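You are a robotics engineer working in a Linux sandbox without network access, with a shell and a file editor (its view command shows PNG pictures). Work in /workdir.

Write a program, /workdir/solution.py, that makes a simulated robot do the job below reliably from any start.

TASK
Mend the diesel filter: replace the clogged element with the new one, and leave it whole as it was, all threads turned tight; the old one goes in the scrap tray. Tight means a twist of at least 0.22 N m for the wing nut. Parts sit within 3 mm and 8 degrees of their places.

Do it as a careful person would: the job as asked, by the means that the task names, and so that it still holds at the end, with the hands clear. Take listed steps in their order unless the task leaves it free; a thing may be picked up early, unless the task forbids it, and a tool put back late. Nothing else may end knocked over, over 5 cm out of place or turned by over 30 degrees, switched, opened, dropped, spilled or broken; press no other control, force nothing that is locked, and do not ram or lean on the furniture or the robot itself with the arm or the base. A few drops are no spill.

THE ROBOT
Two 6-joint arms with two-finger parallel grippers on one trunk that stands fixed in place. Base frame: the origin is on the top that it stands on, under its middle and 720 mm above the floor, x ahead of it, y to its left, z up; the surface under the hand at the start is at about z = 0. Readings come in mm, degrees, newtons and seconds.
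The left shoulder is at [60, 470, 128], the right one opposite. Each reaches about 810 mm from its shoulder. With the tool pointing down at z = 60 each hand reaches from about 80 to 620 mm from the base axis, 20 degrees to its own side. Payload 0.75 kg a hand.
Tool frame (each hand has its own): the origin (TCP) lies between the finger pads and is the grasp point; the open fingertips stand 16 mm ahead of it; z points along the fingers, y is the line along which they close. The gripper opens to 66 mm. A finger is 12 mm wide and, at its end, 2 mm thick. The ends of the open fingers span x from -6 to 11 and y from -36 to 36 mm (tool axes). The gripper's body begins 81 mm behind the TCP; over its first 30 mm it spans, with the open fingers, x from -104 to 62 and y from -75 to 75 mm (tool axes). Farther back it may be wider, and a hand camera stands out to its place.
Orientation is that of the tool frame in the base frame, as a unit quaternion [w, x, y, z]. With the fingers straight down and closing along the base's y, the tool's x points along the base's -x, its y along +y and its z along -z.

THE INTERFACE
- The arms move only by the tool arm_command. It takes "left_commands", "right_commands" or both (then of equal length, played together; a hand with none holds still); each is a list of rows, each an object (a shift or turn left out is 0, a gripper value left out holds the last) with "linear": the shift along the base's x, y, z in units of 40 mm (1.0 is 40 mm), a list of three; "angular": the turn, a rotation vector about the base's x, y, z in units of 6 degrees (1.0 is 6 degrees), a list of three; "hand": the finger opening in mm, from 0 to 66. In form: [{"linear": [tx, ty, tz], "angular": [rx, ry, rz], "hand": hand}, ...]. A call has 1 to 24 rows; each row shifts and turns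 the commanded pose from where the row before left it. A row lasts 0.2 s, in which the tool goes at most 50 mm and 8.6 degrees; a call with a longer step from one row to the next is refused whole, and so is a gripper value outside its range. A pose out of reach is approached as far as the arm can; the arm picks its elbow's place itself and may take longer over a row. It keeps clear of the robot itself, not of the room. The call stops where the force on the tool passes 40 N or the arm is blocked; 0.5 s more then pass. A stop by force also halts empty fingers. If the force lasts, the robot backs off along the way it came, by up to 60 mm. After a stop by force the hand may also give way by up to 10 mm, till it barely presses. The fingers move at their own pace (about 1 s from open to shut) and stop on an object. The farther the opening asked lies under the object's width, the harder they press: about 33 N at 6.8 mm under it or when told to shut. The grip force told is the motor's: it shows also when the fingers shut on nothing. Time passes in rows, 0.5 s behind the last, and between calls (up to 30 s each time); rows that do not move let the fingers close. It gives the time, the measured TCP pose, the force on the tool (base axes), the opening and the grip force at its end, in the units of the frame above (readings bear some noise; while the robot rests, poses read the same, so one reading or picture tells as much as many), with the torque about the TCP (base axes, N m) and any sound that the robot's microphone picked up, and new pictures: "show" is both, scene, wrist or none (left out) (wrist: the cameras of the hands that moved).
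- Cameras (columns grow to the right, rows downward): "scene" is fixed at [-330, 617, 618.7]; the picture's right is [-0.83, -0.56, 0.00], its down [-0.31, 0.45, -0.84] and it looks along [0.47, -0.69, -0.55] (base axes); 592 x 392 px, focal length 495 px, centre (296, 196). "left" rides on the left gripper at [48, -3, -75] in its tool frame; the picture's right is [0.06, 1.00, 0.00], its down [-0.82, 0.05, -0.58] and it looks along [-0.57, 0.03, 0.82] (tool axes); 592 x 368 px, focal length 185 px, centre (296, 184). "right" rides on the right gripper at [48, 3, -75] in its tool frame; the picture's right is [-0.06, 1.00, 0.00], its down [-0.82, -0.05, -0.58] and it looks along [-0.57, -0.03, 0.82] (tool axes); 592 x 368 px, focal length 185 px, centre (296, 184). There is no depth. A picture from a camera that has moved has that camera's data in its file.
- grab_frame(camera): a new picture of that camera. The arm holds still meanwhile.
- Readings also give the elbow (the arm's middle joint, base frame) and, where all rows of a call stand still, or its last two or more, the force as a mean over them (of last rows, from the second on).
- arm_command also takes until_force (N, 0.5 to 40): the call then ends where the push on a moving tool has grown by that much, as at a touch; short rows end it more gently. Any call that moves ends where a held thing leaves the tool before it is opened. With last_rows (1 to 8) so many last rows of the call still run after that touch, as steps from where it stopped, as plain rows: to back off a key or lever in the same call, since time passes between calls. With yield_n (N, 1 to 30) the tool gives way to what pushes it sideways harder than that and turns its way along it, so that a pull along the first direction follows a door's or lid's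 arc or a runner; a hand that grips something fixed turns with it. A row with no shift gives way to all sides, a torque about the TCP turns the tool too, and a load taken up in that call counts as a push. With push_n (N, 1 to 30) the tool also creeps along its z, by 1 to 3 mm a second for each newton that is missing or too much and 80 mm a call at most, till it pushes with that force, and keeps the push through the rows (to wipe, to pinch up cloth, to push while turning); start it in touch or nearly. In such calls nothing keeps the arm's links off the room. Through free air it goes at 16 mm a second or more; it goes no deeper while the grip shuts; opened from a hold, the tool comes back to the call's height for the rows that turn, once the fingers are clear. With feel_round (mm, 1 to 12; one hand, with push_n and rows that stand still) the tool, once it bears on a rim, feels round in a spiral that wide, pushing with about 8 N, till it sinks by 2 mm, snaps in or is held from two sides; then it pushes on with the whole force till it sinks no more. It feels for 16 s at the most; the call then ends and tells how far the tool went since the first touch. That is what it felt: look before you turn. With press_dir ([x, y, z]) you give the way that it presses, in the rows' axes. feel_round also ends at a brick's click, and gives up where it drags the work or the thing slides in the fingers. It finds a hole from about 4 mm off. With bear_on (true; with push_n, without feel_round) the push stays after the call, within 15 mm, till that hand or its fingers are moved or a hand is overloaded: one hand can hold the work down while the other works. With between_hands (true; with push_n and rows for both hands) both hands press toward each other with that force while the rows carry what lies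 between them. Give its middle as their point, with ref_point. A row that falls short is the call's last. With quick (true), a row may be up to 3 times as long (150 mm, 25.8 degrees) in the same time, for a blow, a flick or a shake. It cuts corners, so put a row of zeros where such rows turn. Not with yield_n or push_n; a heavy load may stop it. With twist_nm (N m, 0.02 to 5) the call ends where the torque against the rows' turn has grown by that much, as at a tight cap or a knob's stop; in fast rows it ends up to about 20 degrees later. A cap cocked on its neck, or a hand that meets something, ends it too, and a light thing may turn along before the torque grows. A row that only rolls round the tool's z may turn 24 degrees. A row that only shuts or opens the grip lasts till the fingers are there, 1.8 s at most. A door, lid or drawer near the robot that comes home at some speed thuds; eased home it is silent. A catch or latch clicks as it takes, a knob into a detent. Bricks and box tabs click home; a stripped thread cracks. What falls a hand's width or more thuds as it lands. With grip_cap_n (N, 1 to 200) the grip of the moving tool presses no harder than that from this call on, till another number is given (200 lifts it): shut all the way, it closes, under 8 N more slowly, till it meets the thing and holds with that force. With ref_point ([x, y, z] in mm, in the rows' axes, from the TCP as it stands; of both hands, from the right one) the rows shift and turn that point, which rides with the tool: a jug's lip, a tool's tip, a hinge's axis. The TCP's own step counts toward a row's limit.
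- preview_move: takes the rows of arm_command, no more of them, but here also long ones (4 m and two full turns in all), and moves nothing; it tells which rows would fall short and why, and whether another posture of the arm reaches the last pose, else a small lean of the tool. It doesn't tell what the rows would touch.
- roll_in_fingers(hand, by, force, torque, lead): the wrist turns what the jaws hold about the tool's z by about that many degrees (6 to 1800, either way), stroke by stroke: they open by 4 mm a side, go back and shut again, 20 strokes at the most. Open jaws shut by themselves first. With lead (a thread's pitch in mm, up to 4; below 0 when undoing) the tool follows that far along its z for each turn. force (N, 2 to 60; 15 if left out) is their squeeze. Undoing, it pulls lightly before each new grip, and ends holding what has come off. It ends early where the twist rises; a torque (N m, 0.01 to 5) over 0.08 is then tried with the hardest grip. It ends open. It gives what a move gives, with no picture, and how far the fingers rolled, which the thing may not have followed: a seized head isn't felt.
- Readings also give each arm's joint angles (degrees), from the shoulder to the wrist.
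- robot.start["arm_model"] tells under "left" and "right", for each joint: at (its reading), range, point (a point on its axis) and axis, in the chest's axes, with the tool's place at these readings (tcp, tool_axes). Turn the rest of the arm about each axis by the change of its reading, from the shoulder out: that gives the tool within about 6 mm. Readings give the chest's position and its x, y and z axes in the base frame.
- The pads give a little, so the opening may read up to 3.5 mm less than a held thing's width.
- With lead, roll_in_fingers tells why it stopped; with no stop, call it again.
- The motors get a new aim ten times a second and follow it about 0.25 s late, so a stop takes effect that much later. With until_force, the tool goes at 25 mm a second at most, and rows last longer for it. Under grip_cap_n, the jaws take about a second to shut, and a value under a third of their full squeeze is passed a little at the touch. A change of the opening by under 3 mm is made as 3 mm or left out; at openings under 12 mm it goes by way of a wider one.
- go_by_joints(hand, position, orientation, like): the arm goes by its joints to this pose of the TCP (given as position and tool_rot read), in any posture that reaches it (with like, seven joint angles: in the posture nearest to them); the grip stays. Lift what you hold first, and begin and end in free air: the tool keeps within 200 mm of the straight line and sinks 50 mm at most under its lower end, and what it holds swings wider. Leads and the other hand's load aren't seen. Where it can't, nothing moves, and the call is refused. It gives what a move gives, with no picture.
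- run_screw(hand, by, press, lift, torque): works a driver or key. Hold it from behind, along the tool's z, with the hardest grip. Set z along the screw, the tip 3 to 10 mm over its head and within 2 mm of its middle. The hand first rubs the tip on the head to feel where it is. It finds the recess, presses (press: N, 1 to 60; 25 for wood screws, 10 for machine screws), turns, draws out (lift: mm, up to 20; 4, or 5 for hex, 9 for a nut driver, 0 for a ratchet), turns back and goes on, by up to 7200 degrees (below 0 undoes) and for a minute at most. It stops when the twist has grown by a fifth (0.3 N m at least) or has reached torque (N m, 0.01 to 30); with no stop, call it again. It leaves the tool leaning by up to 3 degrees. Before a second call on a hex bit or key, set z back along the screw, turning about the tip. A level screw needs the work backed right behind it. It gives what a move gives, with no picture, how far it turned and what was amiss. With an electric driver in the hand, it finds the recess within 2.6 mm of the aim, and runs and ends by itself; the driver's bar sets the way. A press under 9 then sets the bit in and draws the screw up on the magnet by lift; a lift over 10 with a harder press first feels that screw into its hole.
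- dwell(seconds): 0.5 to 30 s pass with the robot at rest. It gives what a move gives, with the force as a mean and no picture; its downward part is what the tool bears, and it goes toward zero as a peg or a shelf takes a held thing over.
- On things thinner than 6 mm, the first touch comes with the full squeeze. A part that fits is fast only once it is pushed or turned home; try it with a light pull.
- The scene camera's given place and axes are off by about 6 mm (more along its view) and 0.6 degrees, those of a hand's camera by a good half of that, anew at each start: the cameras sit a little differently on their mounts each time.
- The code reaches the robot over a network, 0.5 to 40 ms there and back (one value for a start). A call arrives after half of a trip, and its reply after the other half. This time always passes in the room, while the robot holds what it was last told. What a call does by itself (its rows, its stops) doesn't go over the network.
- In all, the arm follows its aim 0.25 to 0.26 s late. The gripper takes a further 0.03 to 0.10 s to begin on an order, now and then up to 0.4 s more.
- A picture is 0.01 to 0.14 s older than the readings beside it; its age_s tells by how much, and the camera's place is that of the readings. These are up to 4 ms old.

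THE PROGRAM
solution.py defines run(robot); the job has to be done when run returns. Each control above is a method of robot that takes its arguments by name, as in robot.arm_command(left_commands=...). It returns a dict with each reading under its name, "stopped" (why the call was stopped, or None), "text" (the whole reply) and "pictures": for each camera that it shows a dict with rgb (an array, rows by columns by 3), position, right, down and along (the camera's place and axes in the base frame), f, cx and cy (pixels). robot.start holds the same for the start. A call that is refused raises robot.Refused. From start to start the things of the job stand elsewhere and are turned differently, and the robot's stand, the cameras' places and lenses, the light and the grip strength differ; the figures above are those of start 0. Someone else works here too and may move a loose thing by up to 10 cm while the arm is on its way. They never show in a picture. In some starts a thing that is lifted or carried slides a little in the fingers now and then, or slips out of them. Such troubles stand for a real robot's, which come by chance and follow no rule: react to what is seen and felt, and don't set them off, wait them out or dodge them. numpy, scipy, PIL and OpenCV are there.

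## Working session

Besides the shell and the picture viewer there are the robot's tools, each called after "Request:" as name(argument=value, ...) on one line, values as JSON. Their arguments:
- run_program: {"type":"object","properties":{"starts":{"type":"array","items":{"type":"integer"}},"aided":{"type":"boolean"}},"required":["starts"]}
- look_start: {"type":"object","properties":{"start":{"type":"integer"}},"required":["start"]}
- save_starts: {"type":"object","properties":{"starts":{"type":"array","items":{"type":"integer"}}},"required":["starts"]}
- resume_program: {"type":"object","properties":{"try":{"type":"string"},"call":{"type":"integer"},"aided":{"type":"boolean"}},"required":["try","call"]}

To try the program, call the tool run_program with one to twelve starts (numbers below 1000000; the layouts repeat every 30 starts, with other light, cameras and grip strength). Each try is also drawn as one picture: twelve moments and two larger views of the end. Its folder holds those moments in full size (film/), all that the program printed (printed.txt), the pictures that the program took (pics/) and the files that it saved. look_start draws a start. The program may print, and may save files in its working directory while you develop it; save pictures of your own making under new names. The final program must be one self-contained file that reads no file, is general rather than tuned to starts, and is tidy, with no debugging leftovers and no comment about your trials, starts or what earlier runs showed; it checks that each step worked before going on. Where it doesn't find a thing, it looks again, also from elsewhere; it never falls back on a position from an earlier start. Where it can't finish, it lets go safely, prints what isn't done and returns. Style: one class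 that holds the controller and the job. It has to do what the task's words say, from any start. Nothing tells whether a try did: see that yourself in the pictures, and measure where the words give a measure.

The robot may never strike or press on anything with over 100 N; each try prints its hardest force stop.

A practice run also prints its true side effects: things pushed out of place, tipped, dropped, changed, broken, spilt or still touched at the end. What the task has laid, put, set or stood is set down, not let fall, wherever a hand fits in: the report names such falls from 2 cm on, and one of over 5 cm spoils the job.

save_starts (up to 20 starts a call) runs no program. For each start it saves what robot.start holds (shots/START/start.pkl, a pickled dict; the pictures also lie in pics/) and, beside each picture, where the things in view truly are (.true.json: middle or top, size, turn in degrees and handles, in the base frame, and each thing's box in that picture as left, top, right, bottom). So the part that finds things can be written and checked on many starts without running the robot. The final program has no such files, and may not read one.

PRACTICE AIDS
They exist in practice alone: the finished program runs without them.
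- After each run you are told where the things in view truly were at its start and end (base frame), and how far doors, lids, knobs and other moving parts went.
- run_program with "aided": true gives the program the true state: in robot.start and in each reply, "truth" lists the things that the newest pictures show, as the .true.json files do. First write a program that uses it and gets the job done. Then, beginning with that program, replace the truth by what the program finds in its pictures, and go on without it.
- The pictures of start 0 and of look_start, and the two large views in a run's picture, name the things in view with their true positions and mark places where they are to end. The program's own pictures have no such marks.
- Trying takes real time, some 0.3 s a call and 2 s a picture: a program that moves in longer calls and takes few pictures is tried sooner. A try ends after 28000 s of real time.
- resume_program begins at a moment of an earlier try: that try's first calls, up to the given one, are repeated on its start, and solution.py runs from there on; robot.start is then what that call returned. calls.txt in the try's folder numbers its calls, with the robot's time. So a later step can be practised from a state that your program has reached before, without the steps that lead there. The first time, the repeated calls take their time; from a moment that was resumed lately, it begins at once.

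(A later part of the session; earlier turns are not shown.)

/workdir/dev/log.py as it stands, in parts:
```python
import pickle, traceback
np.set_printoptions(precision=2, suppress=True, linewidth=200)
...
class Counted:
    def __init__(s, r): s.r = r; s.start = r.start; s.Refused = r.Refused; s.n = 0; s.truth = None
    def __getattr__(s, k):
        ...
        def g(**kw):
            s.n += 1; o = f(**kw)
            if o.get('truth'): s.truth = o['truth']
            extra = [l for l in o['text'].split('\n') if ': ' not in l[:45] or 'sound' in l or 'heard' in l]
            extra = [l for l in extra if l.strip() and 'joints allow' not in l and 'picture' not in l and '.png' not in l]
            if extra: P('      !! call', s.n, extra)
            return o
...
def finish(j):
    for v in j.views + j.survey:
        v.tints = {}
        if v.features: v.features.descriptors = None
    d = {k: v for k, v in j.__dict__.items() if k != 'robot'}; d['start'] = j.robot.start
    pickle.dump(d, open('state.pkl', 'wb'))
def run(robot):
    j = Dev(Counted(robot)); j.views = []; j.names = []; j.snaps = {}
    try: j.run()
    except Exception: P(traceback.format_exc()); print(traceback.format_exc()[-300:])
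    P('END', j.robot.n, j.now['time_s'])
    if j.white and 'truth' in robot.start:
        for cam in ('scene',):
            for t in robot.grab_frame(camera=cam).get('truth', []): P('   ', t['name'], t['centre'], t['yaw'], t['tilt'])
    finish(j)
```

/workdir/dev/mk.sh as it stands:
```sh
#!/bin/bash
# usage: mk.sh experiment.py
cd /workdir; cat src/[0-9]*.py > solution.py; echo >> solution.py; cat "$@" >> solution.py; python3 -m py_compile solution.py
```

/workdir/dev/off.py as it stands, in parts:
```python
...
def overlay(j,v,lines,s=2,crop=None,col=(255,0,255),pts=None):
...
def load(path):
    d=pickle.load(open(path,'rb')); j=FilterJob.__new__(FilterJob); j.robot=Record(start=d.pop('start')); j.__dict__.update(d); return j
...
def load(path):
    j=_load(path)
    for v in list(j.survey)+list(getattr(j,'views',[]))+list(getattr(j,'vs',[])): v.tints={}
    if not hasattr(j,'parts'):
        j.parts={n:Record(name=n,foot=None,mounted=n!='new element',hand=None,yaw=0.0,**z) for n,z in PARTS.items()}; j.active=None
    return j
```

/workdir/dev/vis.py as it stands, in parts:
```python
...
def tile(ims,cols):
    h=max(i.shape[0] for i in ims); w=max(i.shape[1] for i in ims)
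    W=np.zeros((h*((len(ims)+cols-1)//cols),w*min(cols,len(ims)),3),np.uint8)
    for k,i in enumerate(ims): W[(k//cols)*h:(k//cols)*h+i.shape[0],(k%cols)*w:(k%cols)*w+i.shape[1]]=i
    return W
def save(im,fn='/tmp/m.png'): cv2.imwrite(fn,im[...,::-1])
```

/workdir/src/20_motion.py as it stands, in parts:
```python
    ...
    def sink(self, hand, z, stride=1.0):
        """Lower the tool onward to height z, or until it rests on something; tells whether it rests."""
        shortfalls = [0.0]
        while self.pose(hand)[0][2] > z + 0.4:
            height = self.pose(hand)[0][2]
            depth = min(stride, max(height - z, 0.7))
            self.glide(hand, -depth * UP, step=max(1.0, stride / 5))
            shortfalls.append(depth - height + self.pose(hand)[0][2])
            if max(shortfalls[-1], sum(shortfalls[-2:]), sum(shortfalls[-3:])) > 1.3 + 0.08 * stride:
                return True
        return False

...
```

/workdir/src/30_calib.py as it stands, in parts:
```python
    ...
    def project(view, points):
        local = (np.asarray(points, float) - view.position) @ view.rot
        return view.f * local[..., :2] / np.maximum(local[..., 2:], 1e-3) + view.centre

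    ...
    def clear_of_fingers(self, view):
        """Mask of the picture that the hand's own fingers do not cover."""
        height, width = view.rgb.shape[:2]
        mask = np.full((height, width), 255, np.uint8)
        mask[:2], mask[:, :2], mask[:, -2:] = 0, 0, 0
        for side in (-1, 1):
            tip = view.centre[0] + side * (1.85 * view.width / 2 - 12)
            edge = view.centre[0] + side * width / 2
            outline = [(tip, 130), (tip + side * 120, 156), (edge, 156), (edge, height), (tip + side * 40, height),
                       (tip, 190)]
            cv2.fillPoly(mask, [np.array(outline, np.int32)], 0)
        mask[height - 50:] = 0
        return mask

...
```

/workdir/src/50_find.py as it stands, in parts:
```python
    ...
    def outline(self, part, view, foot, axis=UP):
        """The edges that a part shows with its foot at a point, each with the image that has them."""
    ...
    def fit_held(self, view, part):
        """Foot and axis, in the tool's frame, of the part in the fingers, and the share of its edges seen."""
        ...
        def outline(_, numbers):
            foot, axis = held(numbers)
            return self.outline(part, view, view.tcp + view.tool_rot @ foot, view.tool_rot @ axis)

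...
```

```bash
cd /workdir && for d in runs/0*; do echo -n "$(basename $d | cut -c1-12) $(stat -c %y $d/solution.py 2>/dev/null| cut -c12-19) $(stat -c %y $d/printed.txt 2>/dev/null| cut -c12-19) n=$(wc -l < $d/calls.txt) t=$(tail -1 $d/calls.txt | cut -d' ' -f2); "; done; echo; nproc; uptime; ps aux --sort=-%cpu | head -5 | cut -c1-150
```

```text
003_start0 16:03:52 16:04:54 n=62 t=48.7; 004_start0 16:07:46 16:11:04 n=83 t=122.9; 004_start10 16:07:43 16:10:53 n=83 t=122.1; 004_start6 16:07:43 16:11:05 n=83 t=125.1; 005_start10 16:16:31 16:16:31 n=123 t=105.2; 005_start6 16:16:31 16:16:31 n=123 t=106.5; 006_start6 16:19:47 16:19:48 n=48 t=70.6; 007_start6 16:22:55 16:22:55 n=78 t=89.3; 008_start12 16:30:33 16:31:49 n=74 t=65.5; 009_start0 16:34:07 16:34:08 n=53 t=63.2; 010_start0 16:38:19 16:38:20 n=84 t=86.6; 011_start0 16:41:43 16:41:43 n=127 t=164.4; 012_start0 16:45:47 16:45:47 n=71 t=128.3; 013_start0 16:49:24 16:50:02 n=34 t=42.4; 014_start0 16:51:13 16:51:22 n=5 t=9.7; 014_start10 16:51:11 16:51:23 n=9 t=12.3; 014_start6 16:51:09 16:51:16 n=5 t=6.4; 015_start0 16:52:02 16:52:02 n=314 t=452.8; 015_start10 16:52:00 16:52:00 n=314 t=453.9; 015_start6 16:52:00 16:52:01 n=314 t=457.7; 016_start0 17:00:39 17:00:40 n=173 t=358.0; 017_start0 17:08:24 17:08:26 n=314 t=499.1; 017_start10 17:08:18 17:08:19 n=314 t=498.9; 017_start6 17:08:20 17:08:21 n=314 t=493.1; 018_start0 17:19:20 17:19:20 n=222 t=199.5; 019_start0 17:24:07 17:24:07 n=139 t=171.4; 020_start0 17:29:44 17:29:44 n=151 t=181.6; 021_start0 17:35:54 17:35:54 n=203 t=232.2; 022_start0 17:39:06 17:39:07 n=251 t=282.2; 023_start0 17:42:46 17:42:46 n=354 t=392.9; 024_start0 17:47:18 17:47:19 n=508 t=568.9; 025_start0 17:54:18 17:54:18 n=600 t=679.6; 026_start0 18:05:12 18:05:13 n=748 t=826.0; 027_start0 18:19:17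 18:19:17 n=695 t=769.5; 028_start0 18:24:10 18:24:11 n=693 t=765.6; 029_start0 18:27:44 18:27:45 n=790 t=869.2; 030_start0 18:36:29 18:36:30 n=901 t=941.0; 031_start0 18:48:57 18:48:57 n=49 t=52.7; 031_start1 18:48:15 18:48:16 n=49 t=53.5; 031_start2 18:48:54 18:48:55 n=49 t=51.8; 031_start3 18:48:19 18:48:20 n=49 t=53.2; 031_start4 18:49:30 18:49:31 n=49 t=51.5; 031_start5 18:48:58 18:48:58 n=49 t=52.1; 031_start6 18:48:14 18:48:14 n=49 t=51.6; 031_start7 18:48:53 18:48:53 n=49 t=52.6; 031_start8 18:49:33 18:49:33 n=49 t=52.7; 031_start9 18:48:19 18:48:20 n=49 t=53.0; 032_start10 18:51:49 18:51:50 n=49 t=51.5; 032_start11 18:52:18 18:52:19 n= t=; 032_start12 18:52:22 18:52:22 n=49 t=53.3; 032_start13 18:51:54 18:51:55 n=49 t=53.2; 032_start14 18:52:21 18:52:21 n=49 t=51.5; 032_start15 18:51:53 18:51:54 n=49 t=51.8; 032_start16 18:52:46 18:52:46 n=49 t=52.0; 032_start17 18:52:25 18:52:25 n=49 t=53.4; 032_start18 18:52:52 18:52:52 n=49 t=51.8; 032_start19 18:51:52 18:51:52 n=49 t=53.0; 033_start20 18:54:41 18:54:41 n=49 t=52.4; 033_start21 18:54:44 18:54:44 n=49 t=53.3; 033_start22 18:54:41 18:54:41 n=49 t=52.8; 033_start23 18:55:18 18:55:19 n=49 t=52.4; 033_start24 18:55:55 18:55:56 n=49 t=53.0; 033_start25 18:55:22 18:55:22 n=49 t=52.6; 033_start26 18:54:41 18:54:41 n=49 t=53.4; 033_start27 18:55:17 18:55:17 n=49 t=52.1; 033_start28 18:55:18 18:55:19 n=49 t=52.6; 033_start29 18:55:54 18:55:54 n=49 t=53.7; 034_start0 19:11:32 19:24:39 n=360 t=459.7; 
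2
 19:26:22 up  3:30,  0 users,  load average: 0.09, 0.05, 0.07
USER       PID %CPU %MEM    VSZ   RSS TTY      STAT START   TIME COMMAND
agent     5005  6.8  0.0   5788  3016 ?        S    19:26   0:00 bash /dev/fd/3
root       675  0.3  0.0      0     0 ?        I    15:55   0:41 [kdamond.0]
root         1  0.3  0.3  65896 13512 ?        S<Ll 15:55   0:38 /process_api --firecracker-init --addr 0.0.0.0:2024 --max-ws-buffer-size 32768 --blocbash: runs/032_start11/calls.txt: No such file or directory
tail: cannot open 'runs/032_start11/calls.txt' for reading: No such file or directory
```

```bash
cd /workdir && cat dev/off.py; cat dev/mont.py
```

```text
import sys,glob,pickle,time; sys.path.insert(0,'/workdir/dev')
from vis import tile,save,circle
def source(parts=None):
    fs=sorted(glob.glob('/workdir/src/[0-9]*.py'))
    return ''.join(open(f).read() for f in fs)
exec(compile(source(),'src','exec'))
np.set_printoptions(precision=2, suppress=True, linewidth=170)
def offline(start):
    j=FilterJob.__new__(FilterJob); j.robot=Record(start=start); j.now=start
    j.arms={h:j.arm_model(h) for h in SIDE}; j.survey=[]; j.matches=[]; j.white={}
    return j
def overlay(j,v,lines,s=2,crop=None,col=(255,0,255),pts=None):
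    im=cv2.resize(v.rgb,None,fx=s,fy=s,interpolation=cv2.INTER_CUBIC)
    for L in lines:
        u=(j.project(v,L)+0.5)*s-0.5
        if np.abs(u).max()<1e5: cv2.polylines(im,[np.round(u*16).astype(np.int32)],False,col,1,cv2.LINE_AA,4)
    if pts is not None:
        for p in pts: cv2.circle(im,tuple(np.round(((np.array(p)+.5)*s-.5)*16).astype(int)),16,(0,255,255),-1,cv2.LINE_AA,4)
    if crop is not None:
        c,r=crop; u=((j.project(v,c)+.5)*s).astype(int); r=int(r*s)
        im=cv2.copyMakeBorder(im,r,r,r,r,cv2.BORDER_CONSTANT); u=np.clip(u,0,[im.shape[1]-2*r,im.shape[0]-2*r]); im=im[u[1]:u[1]+2*r,u[0]:u[0]+2*r]
    return im
def scatter(x,y,c=None,size=(300,240),yr=None,title='',mark=None):
    x=np.asarray(x,float); y=np.asarray(y,float); im=np.full((size[1],size[0],3),255,np.uint8)
    xr=(x.min(),x.max()+1e-9); yr=yr or (y.min(),y.max()+1e-9)
    f=lambda a,b:(int(10+(a-xr[0])/(xr[1]-xr[0])*(size[0]-20)),int(size[1]-10-(b-yr[0])/(yr[1]-yr[0])*(size[1]-20)))
    cv2.line(im,f(xr[0],0),f(xr[1],0),(180,180,180))
    for i in range(len(x)): cv2.circle(im,f(x[i],y[i]),2,c[i] if c is not None else (0,0,0),-1 if mark is None or mark[i] else 1)
    cv2.putText(im,'%s x%.1f..%.1f y%.1f..%.1f'%(title,*xr,*yr),(3,10),0,0.35,(0,0,0)); cv2.rectangle(im,(0,0),(size[0]-1,size[1]-1),(0,0,0))
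    return im
def load(path):
    d=pickle.load(open(path,'rb')); j=FilterJob.__new__(FilterJob); j.robot=Record(start=d.pop('start')); j.__dict__.update(d); return j
def grid(im,corner,scale,step=20):
    im=np.ascontiguousarray(im.astype(np.uint8))
    for x in range(int(np.ceil(corner[0]/step))*step,int(corner[0]+im.shape[1]*scale),step):
        u=int((x-corner[0])/scale); cv2.line(im,(u,0),(u,6),(255,255,0)); cv2.putText(im,str(x),(u-10,16),0,0.3,(255,255,0))
    for y in range(int(np.ceil(corner[1]/step))*step,int(corner[1]+im.shape[0]*scale),step):
        u=int((y-corner[1])/scale); cv2.line(im,(0,u),(6,u),(255,255,0)); cv2.putText(im,str(y),(8,u+3),0,0.3,(255,255,0))
    return im
import os
SURV={int(d.split('start')[1]):d+'/state.pkl' for d in glob.glob('/workdir/runs/03[123]_start*') if os.path.exists(d+'/state.pkl')}
def mosaic(j,corner,sc,size,z=0,views=None):
    import warnings; L=[]
    for v in views or j.survey:
        seen=j.plan(v,j.clear_of_fingers(v),corner,sc,size,z)>250
        f=j.plan(v,v.rgb,corner,sc,size,z).astype(np.float32); f[~seen]=np.nan; L.append(f)
    with warnings.catch_warnings():
        warnings.simplefilter('ignore'); return np.nan_to_num(np.nanmedian(np.array(L),0)).astype(np.uint8)
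_load=load
def load(path):
    j=_load(path)
    for v in list(j.survey)+list(getattr(j,'views',[]))+list(getattr(j,'vs',[])): v.tints={}
    if not hasattr(j,'parts'):
        j.parts={n:Record(name=n,foot=None,mounted=n!='new element',hand=None,yaw=0.0,**z) for n,z in PARTS.items()}; j.active=None
    return j
import sys
from PIL import Image, ImageDraw
def mont(files, out, cols=3, scale=1.0, crop=None):
    ims=[Image.open(f).convert('RGB') for f in files]
    if crop: ims=[i.crop(crop) for i in ims]
    ims=[i.resize((int(i.width*scale),int(i.height*scale)),Image.BICUBIC) for i in ims]
    w=max(i.width for i in ims); h=max(i.height for i in ims)
    W=Image.new('RGB',(w*min(cols,len(ims)),h*((len(ims)+cols-1)//cols)))
    for k,i in enumerate(ims):
        ImageDraw.Draw(i).text((3,3),files[k].split('/')[-1],fill=(255,255,0))
        W.paste(i,((k%cols)*w,(k//cols)*h))
    W.save(out)
if __name__=='__main__':
    import argparse
    a=argparse.ArgumentParser(); a.add_argument('files',nargs='+'); a.add_argument('-o',default='/tmp/m.png'); a.add_argument('-c',type=int,default=3); a.add_argument('-s',type=float,default=1); a.add_argument('--crop',default=None)
    a=a.parse_args(); mont(a.files,a.o,a.c,a.s,[int(v) for v in a.crop.split(',')] if a.crop else None)
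```

```bash
cd /workdir && cat > /tmp/a.py <<'E'
exec(open('/workdir/dev/off.py').read())
j=load('runs/034_start0/state.pkl')
ims=[]
for i in (28,30,32,34,36,38):
    v=j.views[i]; p=j.parts[v.load[0]]; p.held_foot,p.held_axis=v.load[1:]
    foot,ax,sh=j.fit_held(v,p)
    pts=np.concatenate([j.project(v,c[0]) for _,c in j.outline(p,v,v.tcp+v.tool_rot@foot,v.tool_rot@ax)])
    im=overlay(j,v,[],s=2,pts=pts); m=cv2.resize(j.clear_of_fingers(v),None,fx=2,fy=2); 
    cs,_=cv2.findContours(m,cv2.RETR_LIST,cv2.CHAIN_APPROX_SIMPLE); cv2.drawContours(im,cs,-1,(255,0,0),1)
    ims.append(im[130:690,312:872])
save(tile(ims,3))
E
python3 /tmp/a.py
```

```text
(no output)
```

View /tmp/m.png

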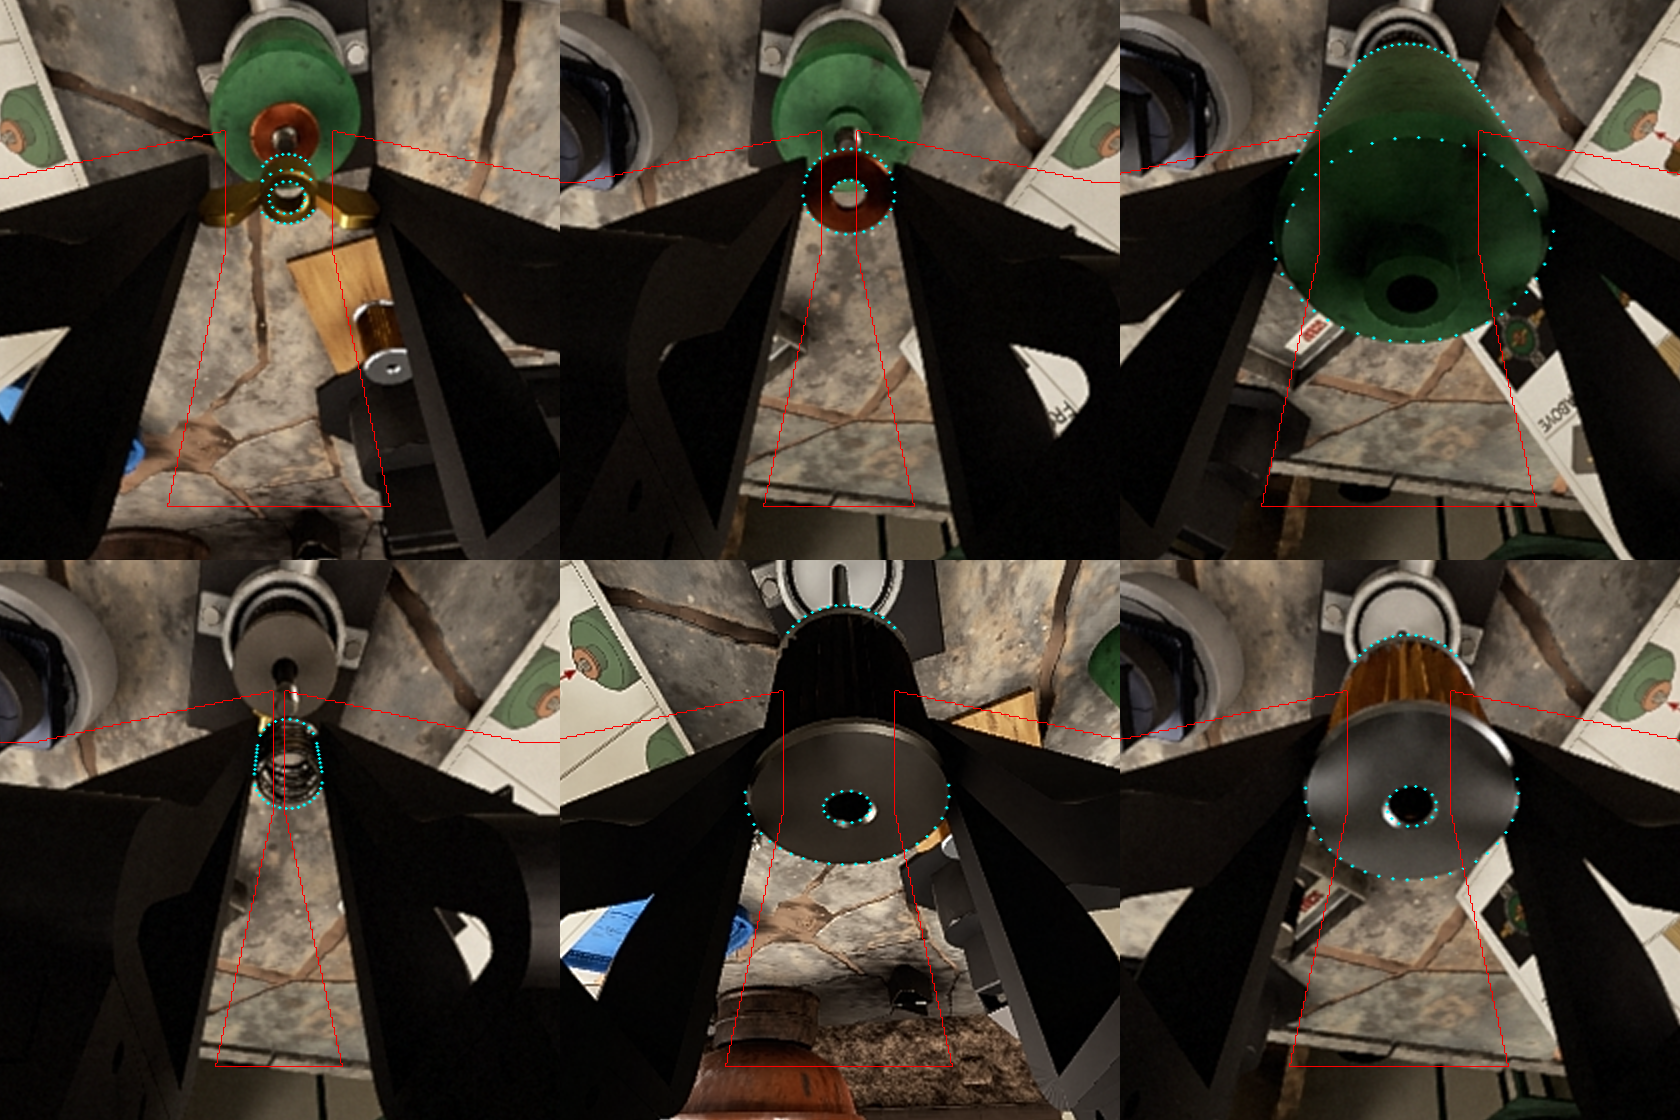

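```bash
cd /workdir && python3 - <<'E'
import re
p='src/30_calib.py'; s=open(p).read()
a=s.index("        for side in (-1, 1):\n            tip = view"); b=s.index("        mask[height - 50:] = 0")
s=s[:a]+'''        for side in (-1, 1):
            finger = np.array([(11, 0, 18), (-6, 0, 18), (-30, 0, -50), (-10, 50, -62), (20, 60, -50), (24, 28, -35)], float)
            finger[:, 1] = side * (finger[:, 1] + view.width / 2 - 1)
            cv2.fillPoly(mask, [np.int32(self.project(view, view.tcp + finger @ view.tool_rot.T))], 0)
'''+s[b:]
open(p,'w').write(s)
E
cat > /tmp/a.py <<'E'
exec(open('/workdir/dev/off.py').read())
j=load('runs/034_start0/state.pkl')
ims=[]
for i in (3,28,34,36):
    v=j.views[i]
    im=overlay(j,v,[],s=1.4); im=np.uint8(255*(im/255.)**0.6); m=cv2.resize(j.clear_of_fingers(v),None,fx=1.4,fy=1.4); 
    cs,_=cv2.findContours(m,cv2.RETR_LIST,cv2.CHAIN_APPROX_SIMPLE); cv2.drawContours(im,cs,-1,(255,0,0),1)
    ims.append(im)
save(tile(ims,2))
E
python3 /tmp/a.py
```

```text
(no output)
```

View /tmp/m.png

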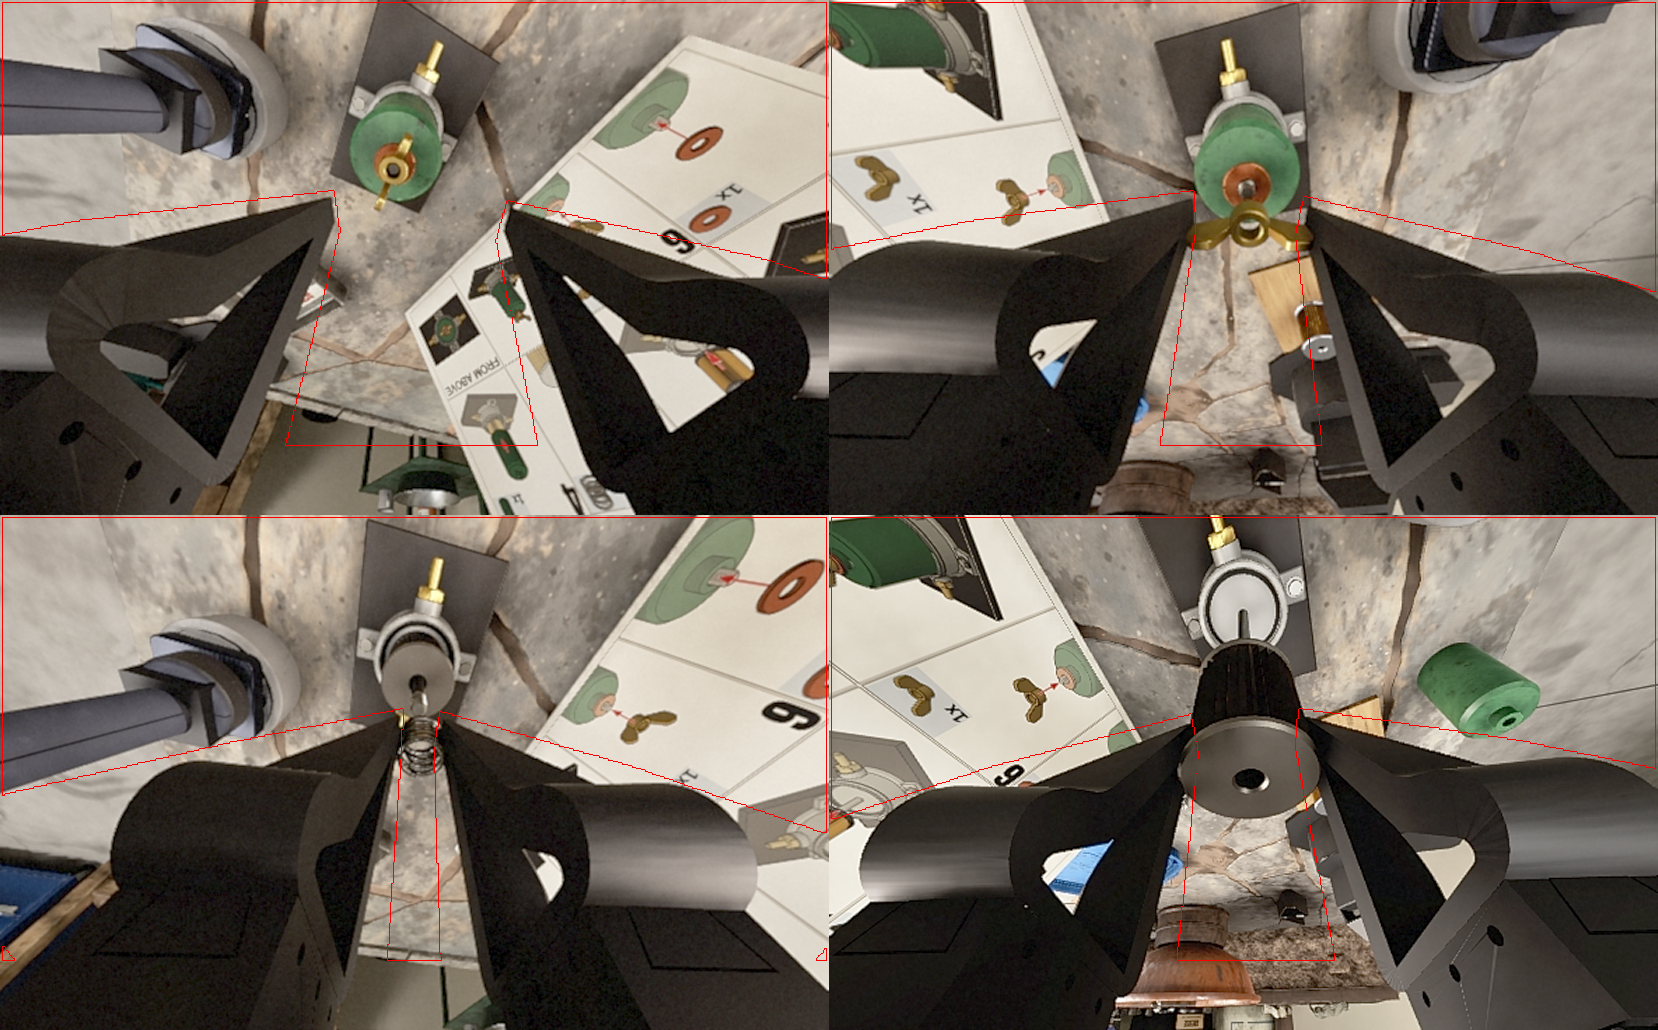

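```bash
cd /workdir && python3 - <<'E'
p='src/30_calib.py'; s=open(p).read()
s=s.replace("(-30, 0, -50), (-10, 50, -62), (20, 60, -50), (24, 28, -35)","(-22, 0, -50), (-10, 90, -62), (20, 90, -50), (22, 28, -35)")
open(p,'w').write(s)
p='src/20_motion.py'; s=open(p).read()
s=s.replace('''            if max(shortfalls[-1], sum(shortfalls[-2:]), sum(shortfalls[-3:])) > 1.3 + 0.08 * stride:
                return True
''','''            shortfall = np.cumsum(shortfalls[:-6:-1]).max() - 0.08 * stride
            if shortfall > 3.5 or shortfall > 1.0 and self.now[hand + '_force'][2] > 7:
                return True
''')
open(p,'w').write(s)
p='dev/log.py'; s=open(p).read()
s=s.replace("s.n = 0; s.truth = None","s.n = 0; s.truth = None; s.trace = []")
s=s.replace("s.n += 1; o = f(**kw)\n","""s.n += 1; t0 = time.time(); o = f(**kw)
            s.trace.append(dict({a: b for a, b in o.items() if a not in ('pictures', 'text', 'truth')}, n=s.n, tool=k, real=time.time() - t0, rows=len(kw.get('left_commands') or kw.get('right_commands') or []), aims={h: a.aim for h, a in s.job.arms.items()}, stack=list(s.job.names)))
""")
s=s.replace("import pickle, traceback","import pickle, traceback, time")
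s=s.replace("'joints allow' not in l","'joints allow' not in l and l != 'taken'")
s=s.replace("j.snaps = {}\n","j.snaps = {}; j.robot.job = j\n")
s=s.replace("d['start'] = j.robot.start","d['start'] = j.robot.start; d['trace'] = j.robot.trace")
open(p,'w').write(s)
E
dev/mk.sh dev/log.py
```

```text
(no output)
```

Request:
run_program(starts=[6,15,3,11], aided=true)

```text
start 6: the program crashed; ended at 876 s after 758 calls; force stops 0; side effects: none; picture: runs/035_start6/film.png
truly, at the start (base frame, mm): filter head middle [152.0, -21.0, 72.0], turned 115.0 degrees; new element middle [142.0, -188.0, 39.0], turned 42.0 degrees; filter cover middle [152.0, -21.0, 87.0], turned 115.0 degrees; wing nut middle [152.0, -21.0, 147.0], turned 115.0 degrees; scrap top [163.0, 220.0, 4.0], turned 127.0 degrees; scrap tray middle [163.0, 220.0, 18.0], turned 127.0 degrees; filter board middle [152.0, -241.0, 11.0], turned 71.0 degrees
truly, at the end (base frame, mm): filter head middle [152.0, -25.0, 72.0], turned 115.0 degrees; filter cover middle [151.0, -25.0, 87.0], turned 114.0 degrees; copper washer middle [152.0, -25.0, 135.0], turned 123.0 degrees; clogged element middle [163.0, 218.0, 34.0], turned 127.0 degrees; scrap top [163.0, 220.0, 4.0], turned 127.0 degrees; scrap tray middle [163.0, 220.0, 18.0], turned 127.0 degrees; filter board middle [152.0, -241.0, 11.0], turned 71.0 degrees
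Traceback (most recent call last):
  File "solution.py", line 1236, in run
    for t in robot.grab_frame(camera=cam).get('truth', []): P('   ', t['name'], t['centre'], t['yaw'], t['tilt'])
                                                                                ~^^^^^^^^^^
KeyError: 'centre'

start 15: the program crashed; ended at 590 s after 483 calls; force stops 0; side effects: none; picture: runs/035_start15/film.png
truly, at the start (base frame, mm): filter head middle [236.0, 0.0, 72.0], turned -81.0 degrees; new element middle [138.0, 183.0, 39.0], turned -130.0 degrees; filter cover middle [236.0, 0.0, 87.0], turned -81.0 degrees; copper washer middle [236.0, 0.0, 135.0], turned -81.0 degrees; wing nut middle [236.0, 0.0, 147.0], turned -81.0 degrees; scrap top [115.0, -196.0, 4.0], turned -69.0 degrees; leaflet middle [467.0, -82.0, 133.0], turned -79.0 degrees; scrap tray middle [115.0, -196.0, 18.0], turned -69.0 degrees; filter board middle [96.0, 215.0, 11.0], turned -74.0 degrees
truly, at the end (base frame, mm): filter head middle [236.0, 1.0, 72.0], turned -81.0 degrees; filter cover middle [236.0, 0.0, 87.0], turned -79.0 degrees; copper washer middle [318.0, 272.0, 2.0], turned -59.0 degrees; wing nut middle [268.0, 174.0, 11.0], turned 38.0 degrees; clogged element middle [116.0, -193.0, 34.0], turned -71.0 degrees; scrap top [115.0, -196.0, 4.0], turned -69.0 degrees; thick short bolt middle [502.0, 419.0, 11.0], turned 67.0 degrees; filter board middle [96.0, 215.0, 11.0], turned -74.0 degrees; leaflet middle [467.0, -82.0, 133.0], turned -79.0 degrees; scrap tray middle [115.0, -196.0, 18.0], turned -69.0 degrees; parts tray middle [668.0, 416.0, 14.0], turned -51.0 degrees
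truly, parts that move: ball stud turns from 0 (shut) to 22 (open) degrees: -0 at the start, -0 to -0 on the way, -0 at the end
ch(hand, part, lean)
    ~~~~~~~~~~^^^^^^^^^^^^^^^^^^
  File "solution.py", line 1209, in g
    try: r = f(s, *a, **kw)
             ~^^^^^^^^^^^^^
  File "solution.py", line 943, in fetch
    raise Trouble('the %s is not where it was' % part.name)
<run_path>.Trouble: the washer is not where it was

Traceback (most recent call last):
  File "solution.py", line 1236, in run
    for t in robot.grab_frame(camera=cam).get('truth', []): P('   ', t['name'], t['centre'], t['yaw'], t['tilt'])
                                                                                ~^^^^^^^^^^
KeyError: 'centre'

start 3: the program crashed; ended at 643 s after 517 calls; force stops 0; side effects: df bowl is still touched; picture: runs/035_start3/film.png
truly, at the start (base frame, mm): filter head middle [129.0, 31.0, 72.0], turned -101.0 degrees; new element middle [34.0, 212.0, 39.0], turned 145.0 degrees; filter cover middle [129.0, 31.0, 87.0], turned -101.0 degrees; copper washer middle [129.0, 31.0, 135.0], turned -101.0 degrees; wing nut middle [129.0, 31.0, 147.0], turned -101.0 degrees; scrap top [99.0, -169.0, 4.0], turned -80.0 degrees; leaflet middle [395.0, 74.0, 133.0], turned -80.0 degrees; scrap tray middle [99.0, -169.0, 18.0], turned -80.0 degrees; pebble middle [600.0, -127.0, 5.0], turned 53.0 degrees; filter board middle [34.0, 242.0, 11.0], turned -70.0 degrees
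truly, at the end (base frame, mm): filter head middle [126.0, 41.0, 72.0], turned -104.0 degrees; new element middle [126.0, 41.0, 70.0], turned 159.0 degrees; filter spring middle [126.0, 40.0, 110.0], turned -106.0 degrees; filter cover middle [126.0, 43.0, 94.0], turned -105.0 degrees; copper washer middle [178.0, 265.0, 2.0], turned -83.0 degrees; clogged element middle [98.0, -173.0, 34.0], turned -103.0 degrees; scrap top [99.0, -169.0, 4.0], turned -80.0 degrees; scrap tray middle [99.0, -169.0, 18.0], turned -80.0 degrees; filter board middle [34.0, 242.0, 11.0], turned -70.0 degrees; leaflet middle [395.0, 74.0, 133.0], turned -80.0 degrees
lf.mount(self.parts[name])
    ~~~~~~~~~~^^^^^^^^^^^^^^^^^^
  File "solution.py", line 1209, in g
    try: r = f(s, *a, **kw)
             ~^^^^^^^^^^^^^
  File "solution.py", line 1143, in mount
    raise Trouble('the %s does not go home' % part.name)
<run_path>.Trouble: the cover does not go home

Traceback (most recent call last):
  File "solution.py", line 1236, in run
    for t in robot.grab_frame(camera=cam).get('truth', []): P('   ', t['name'], t['centre'], t['yaw'], t['tilt'])
                                                                                ~^^^^^^^^^^
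KeyError: 'centre'

start 11: the program crashed; ended at 707 s after 599 calls; force stops 0; side effects: df nut is still touched; picture: runs/035_start11/film.png
truly, at the start (base frame, mm): filter head middle [183.0, -7.0, 72.0], turned -128.0 degrees; new element middle [85.0, 219.0, 39.0], turned 37.0 degrees; filter cover middle [183.0, -7.0, 87.0], turned -128.0 degrees; copper washer middle [183.0, -7.0, 135.0], turned -128.0 degrees; wing nut middle [183.0, -7.0, 147.0], turned -128.0 degrees; scrap top [134.0, -229.0, 4.0], turned -92.0 degrees; leaflet middle [423.0, -28.0, 133.0], turned -89.0 degrees; scrap tray middle [134.0, -229.0, 18.0], turned -92.0 degrees; filter board middle [134.0, 218.0, 11.0], turned -107.0 degrees; pebble middle [650.0, -177.0, 5.0], turned 53.0 degrees
truly, at the end (base frame, mm): filter head middle [183.0, -7.0, 72.0], turned -128.0 degrees; new element middle [183.0, -6.0, 70.0], turned 45.0 degrees; filter spring middle [184.0, -9.0, 110.0], turned -128.0 degrees; filter cover middle [183.0, -6.0, 87.0], turned -128.0 degrees; copper washer middle [183.0, -8.0, 136.0], turned -126.0 degrees; wing nut middle [183.0, -7.0, 152.0], turned -169.0 degrees; clogged element middle [134.0, -226.0, 34.0], turned -132.0 degrees; scrap top [134.0, -229.0, 4.0], turned -92.0 degrees; leaflet middle [423.0, -28.0, 133.0], turned -89.0 degrees; scrap tray middle [134.0, -229.0, 18.0], turned -92.0 degrees; filter board middle [134.0, 218.0, 11.0], turned -107.0 degrees; thick short bolt middle [502.0, 419.0, 11.0], turned 67.0 degrees; thin short bolt middle [528.0, 455.0, 9.0], turned 105.0 degrees; big nut middle [519.0, 471.0, 9.0], turned -70.0 degrees
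(hand, nut)
    ~~~~~~~~~~~~^^^^^^^^^^^
  File "solution.py", line 1209, in g
    try: r = f(s, *a, **kw)
             ~^^^^^^^^^^^^^
  File "solution.py", line 901, in shut_on
    raise Lost('the fingers did not shut on the %s' % part.name)
<run_path>.Lost: the fingers did not shut on the wing nut

Traceback (most recent call last):
  File "solution.py", line 1236, in run
    for t in robot.grab_frame(camera=cam).get('truth', []): P('   ', t['name'], t['centre'], t['yaw'], t['tilt'])
                                                                                ~^^^^^^^^^^
KeyError: 'centre'
```

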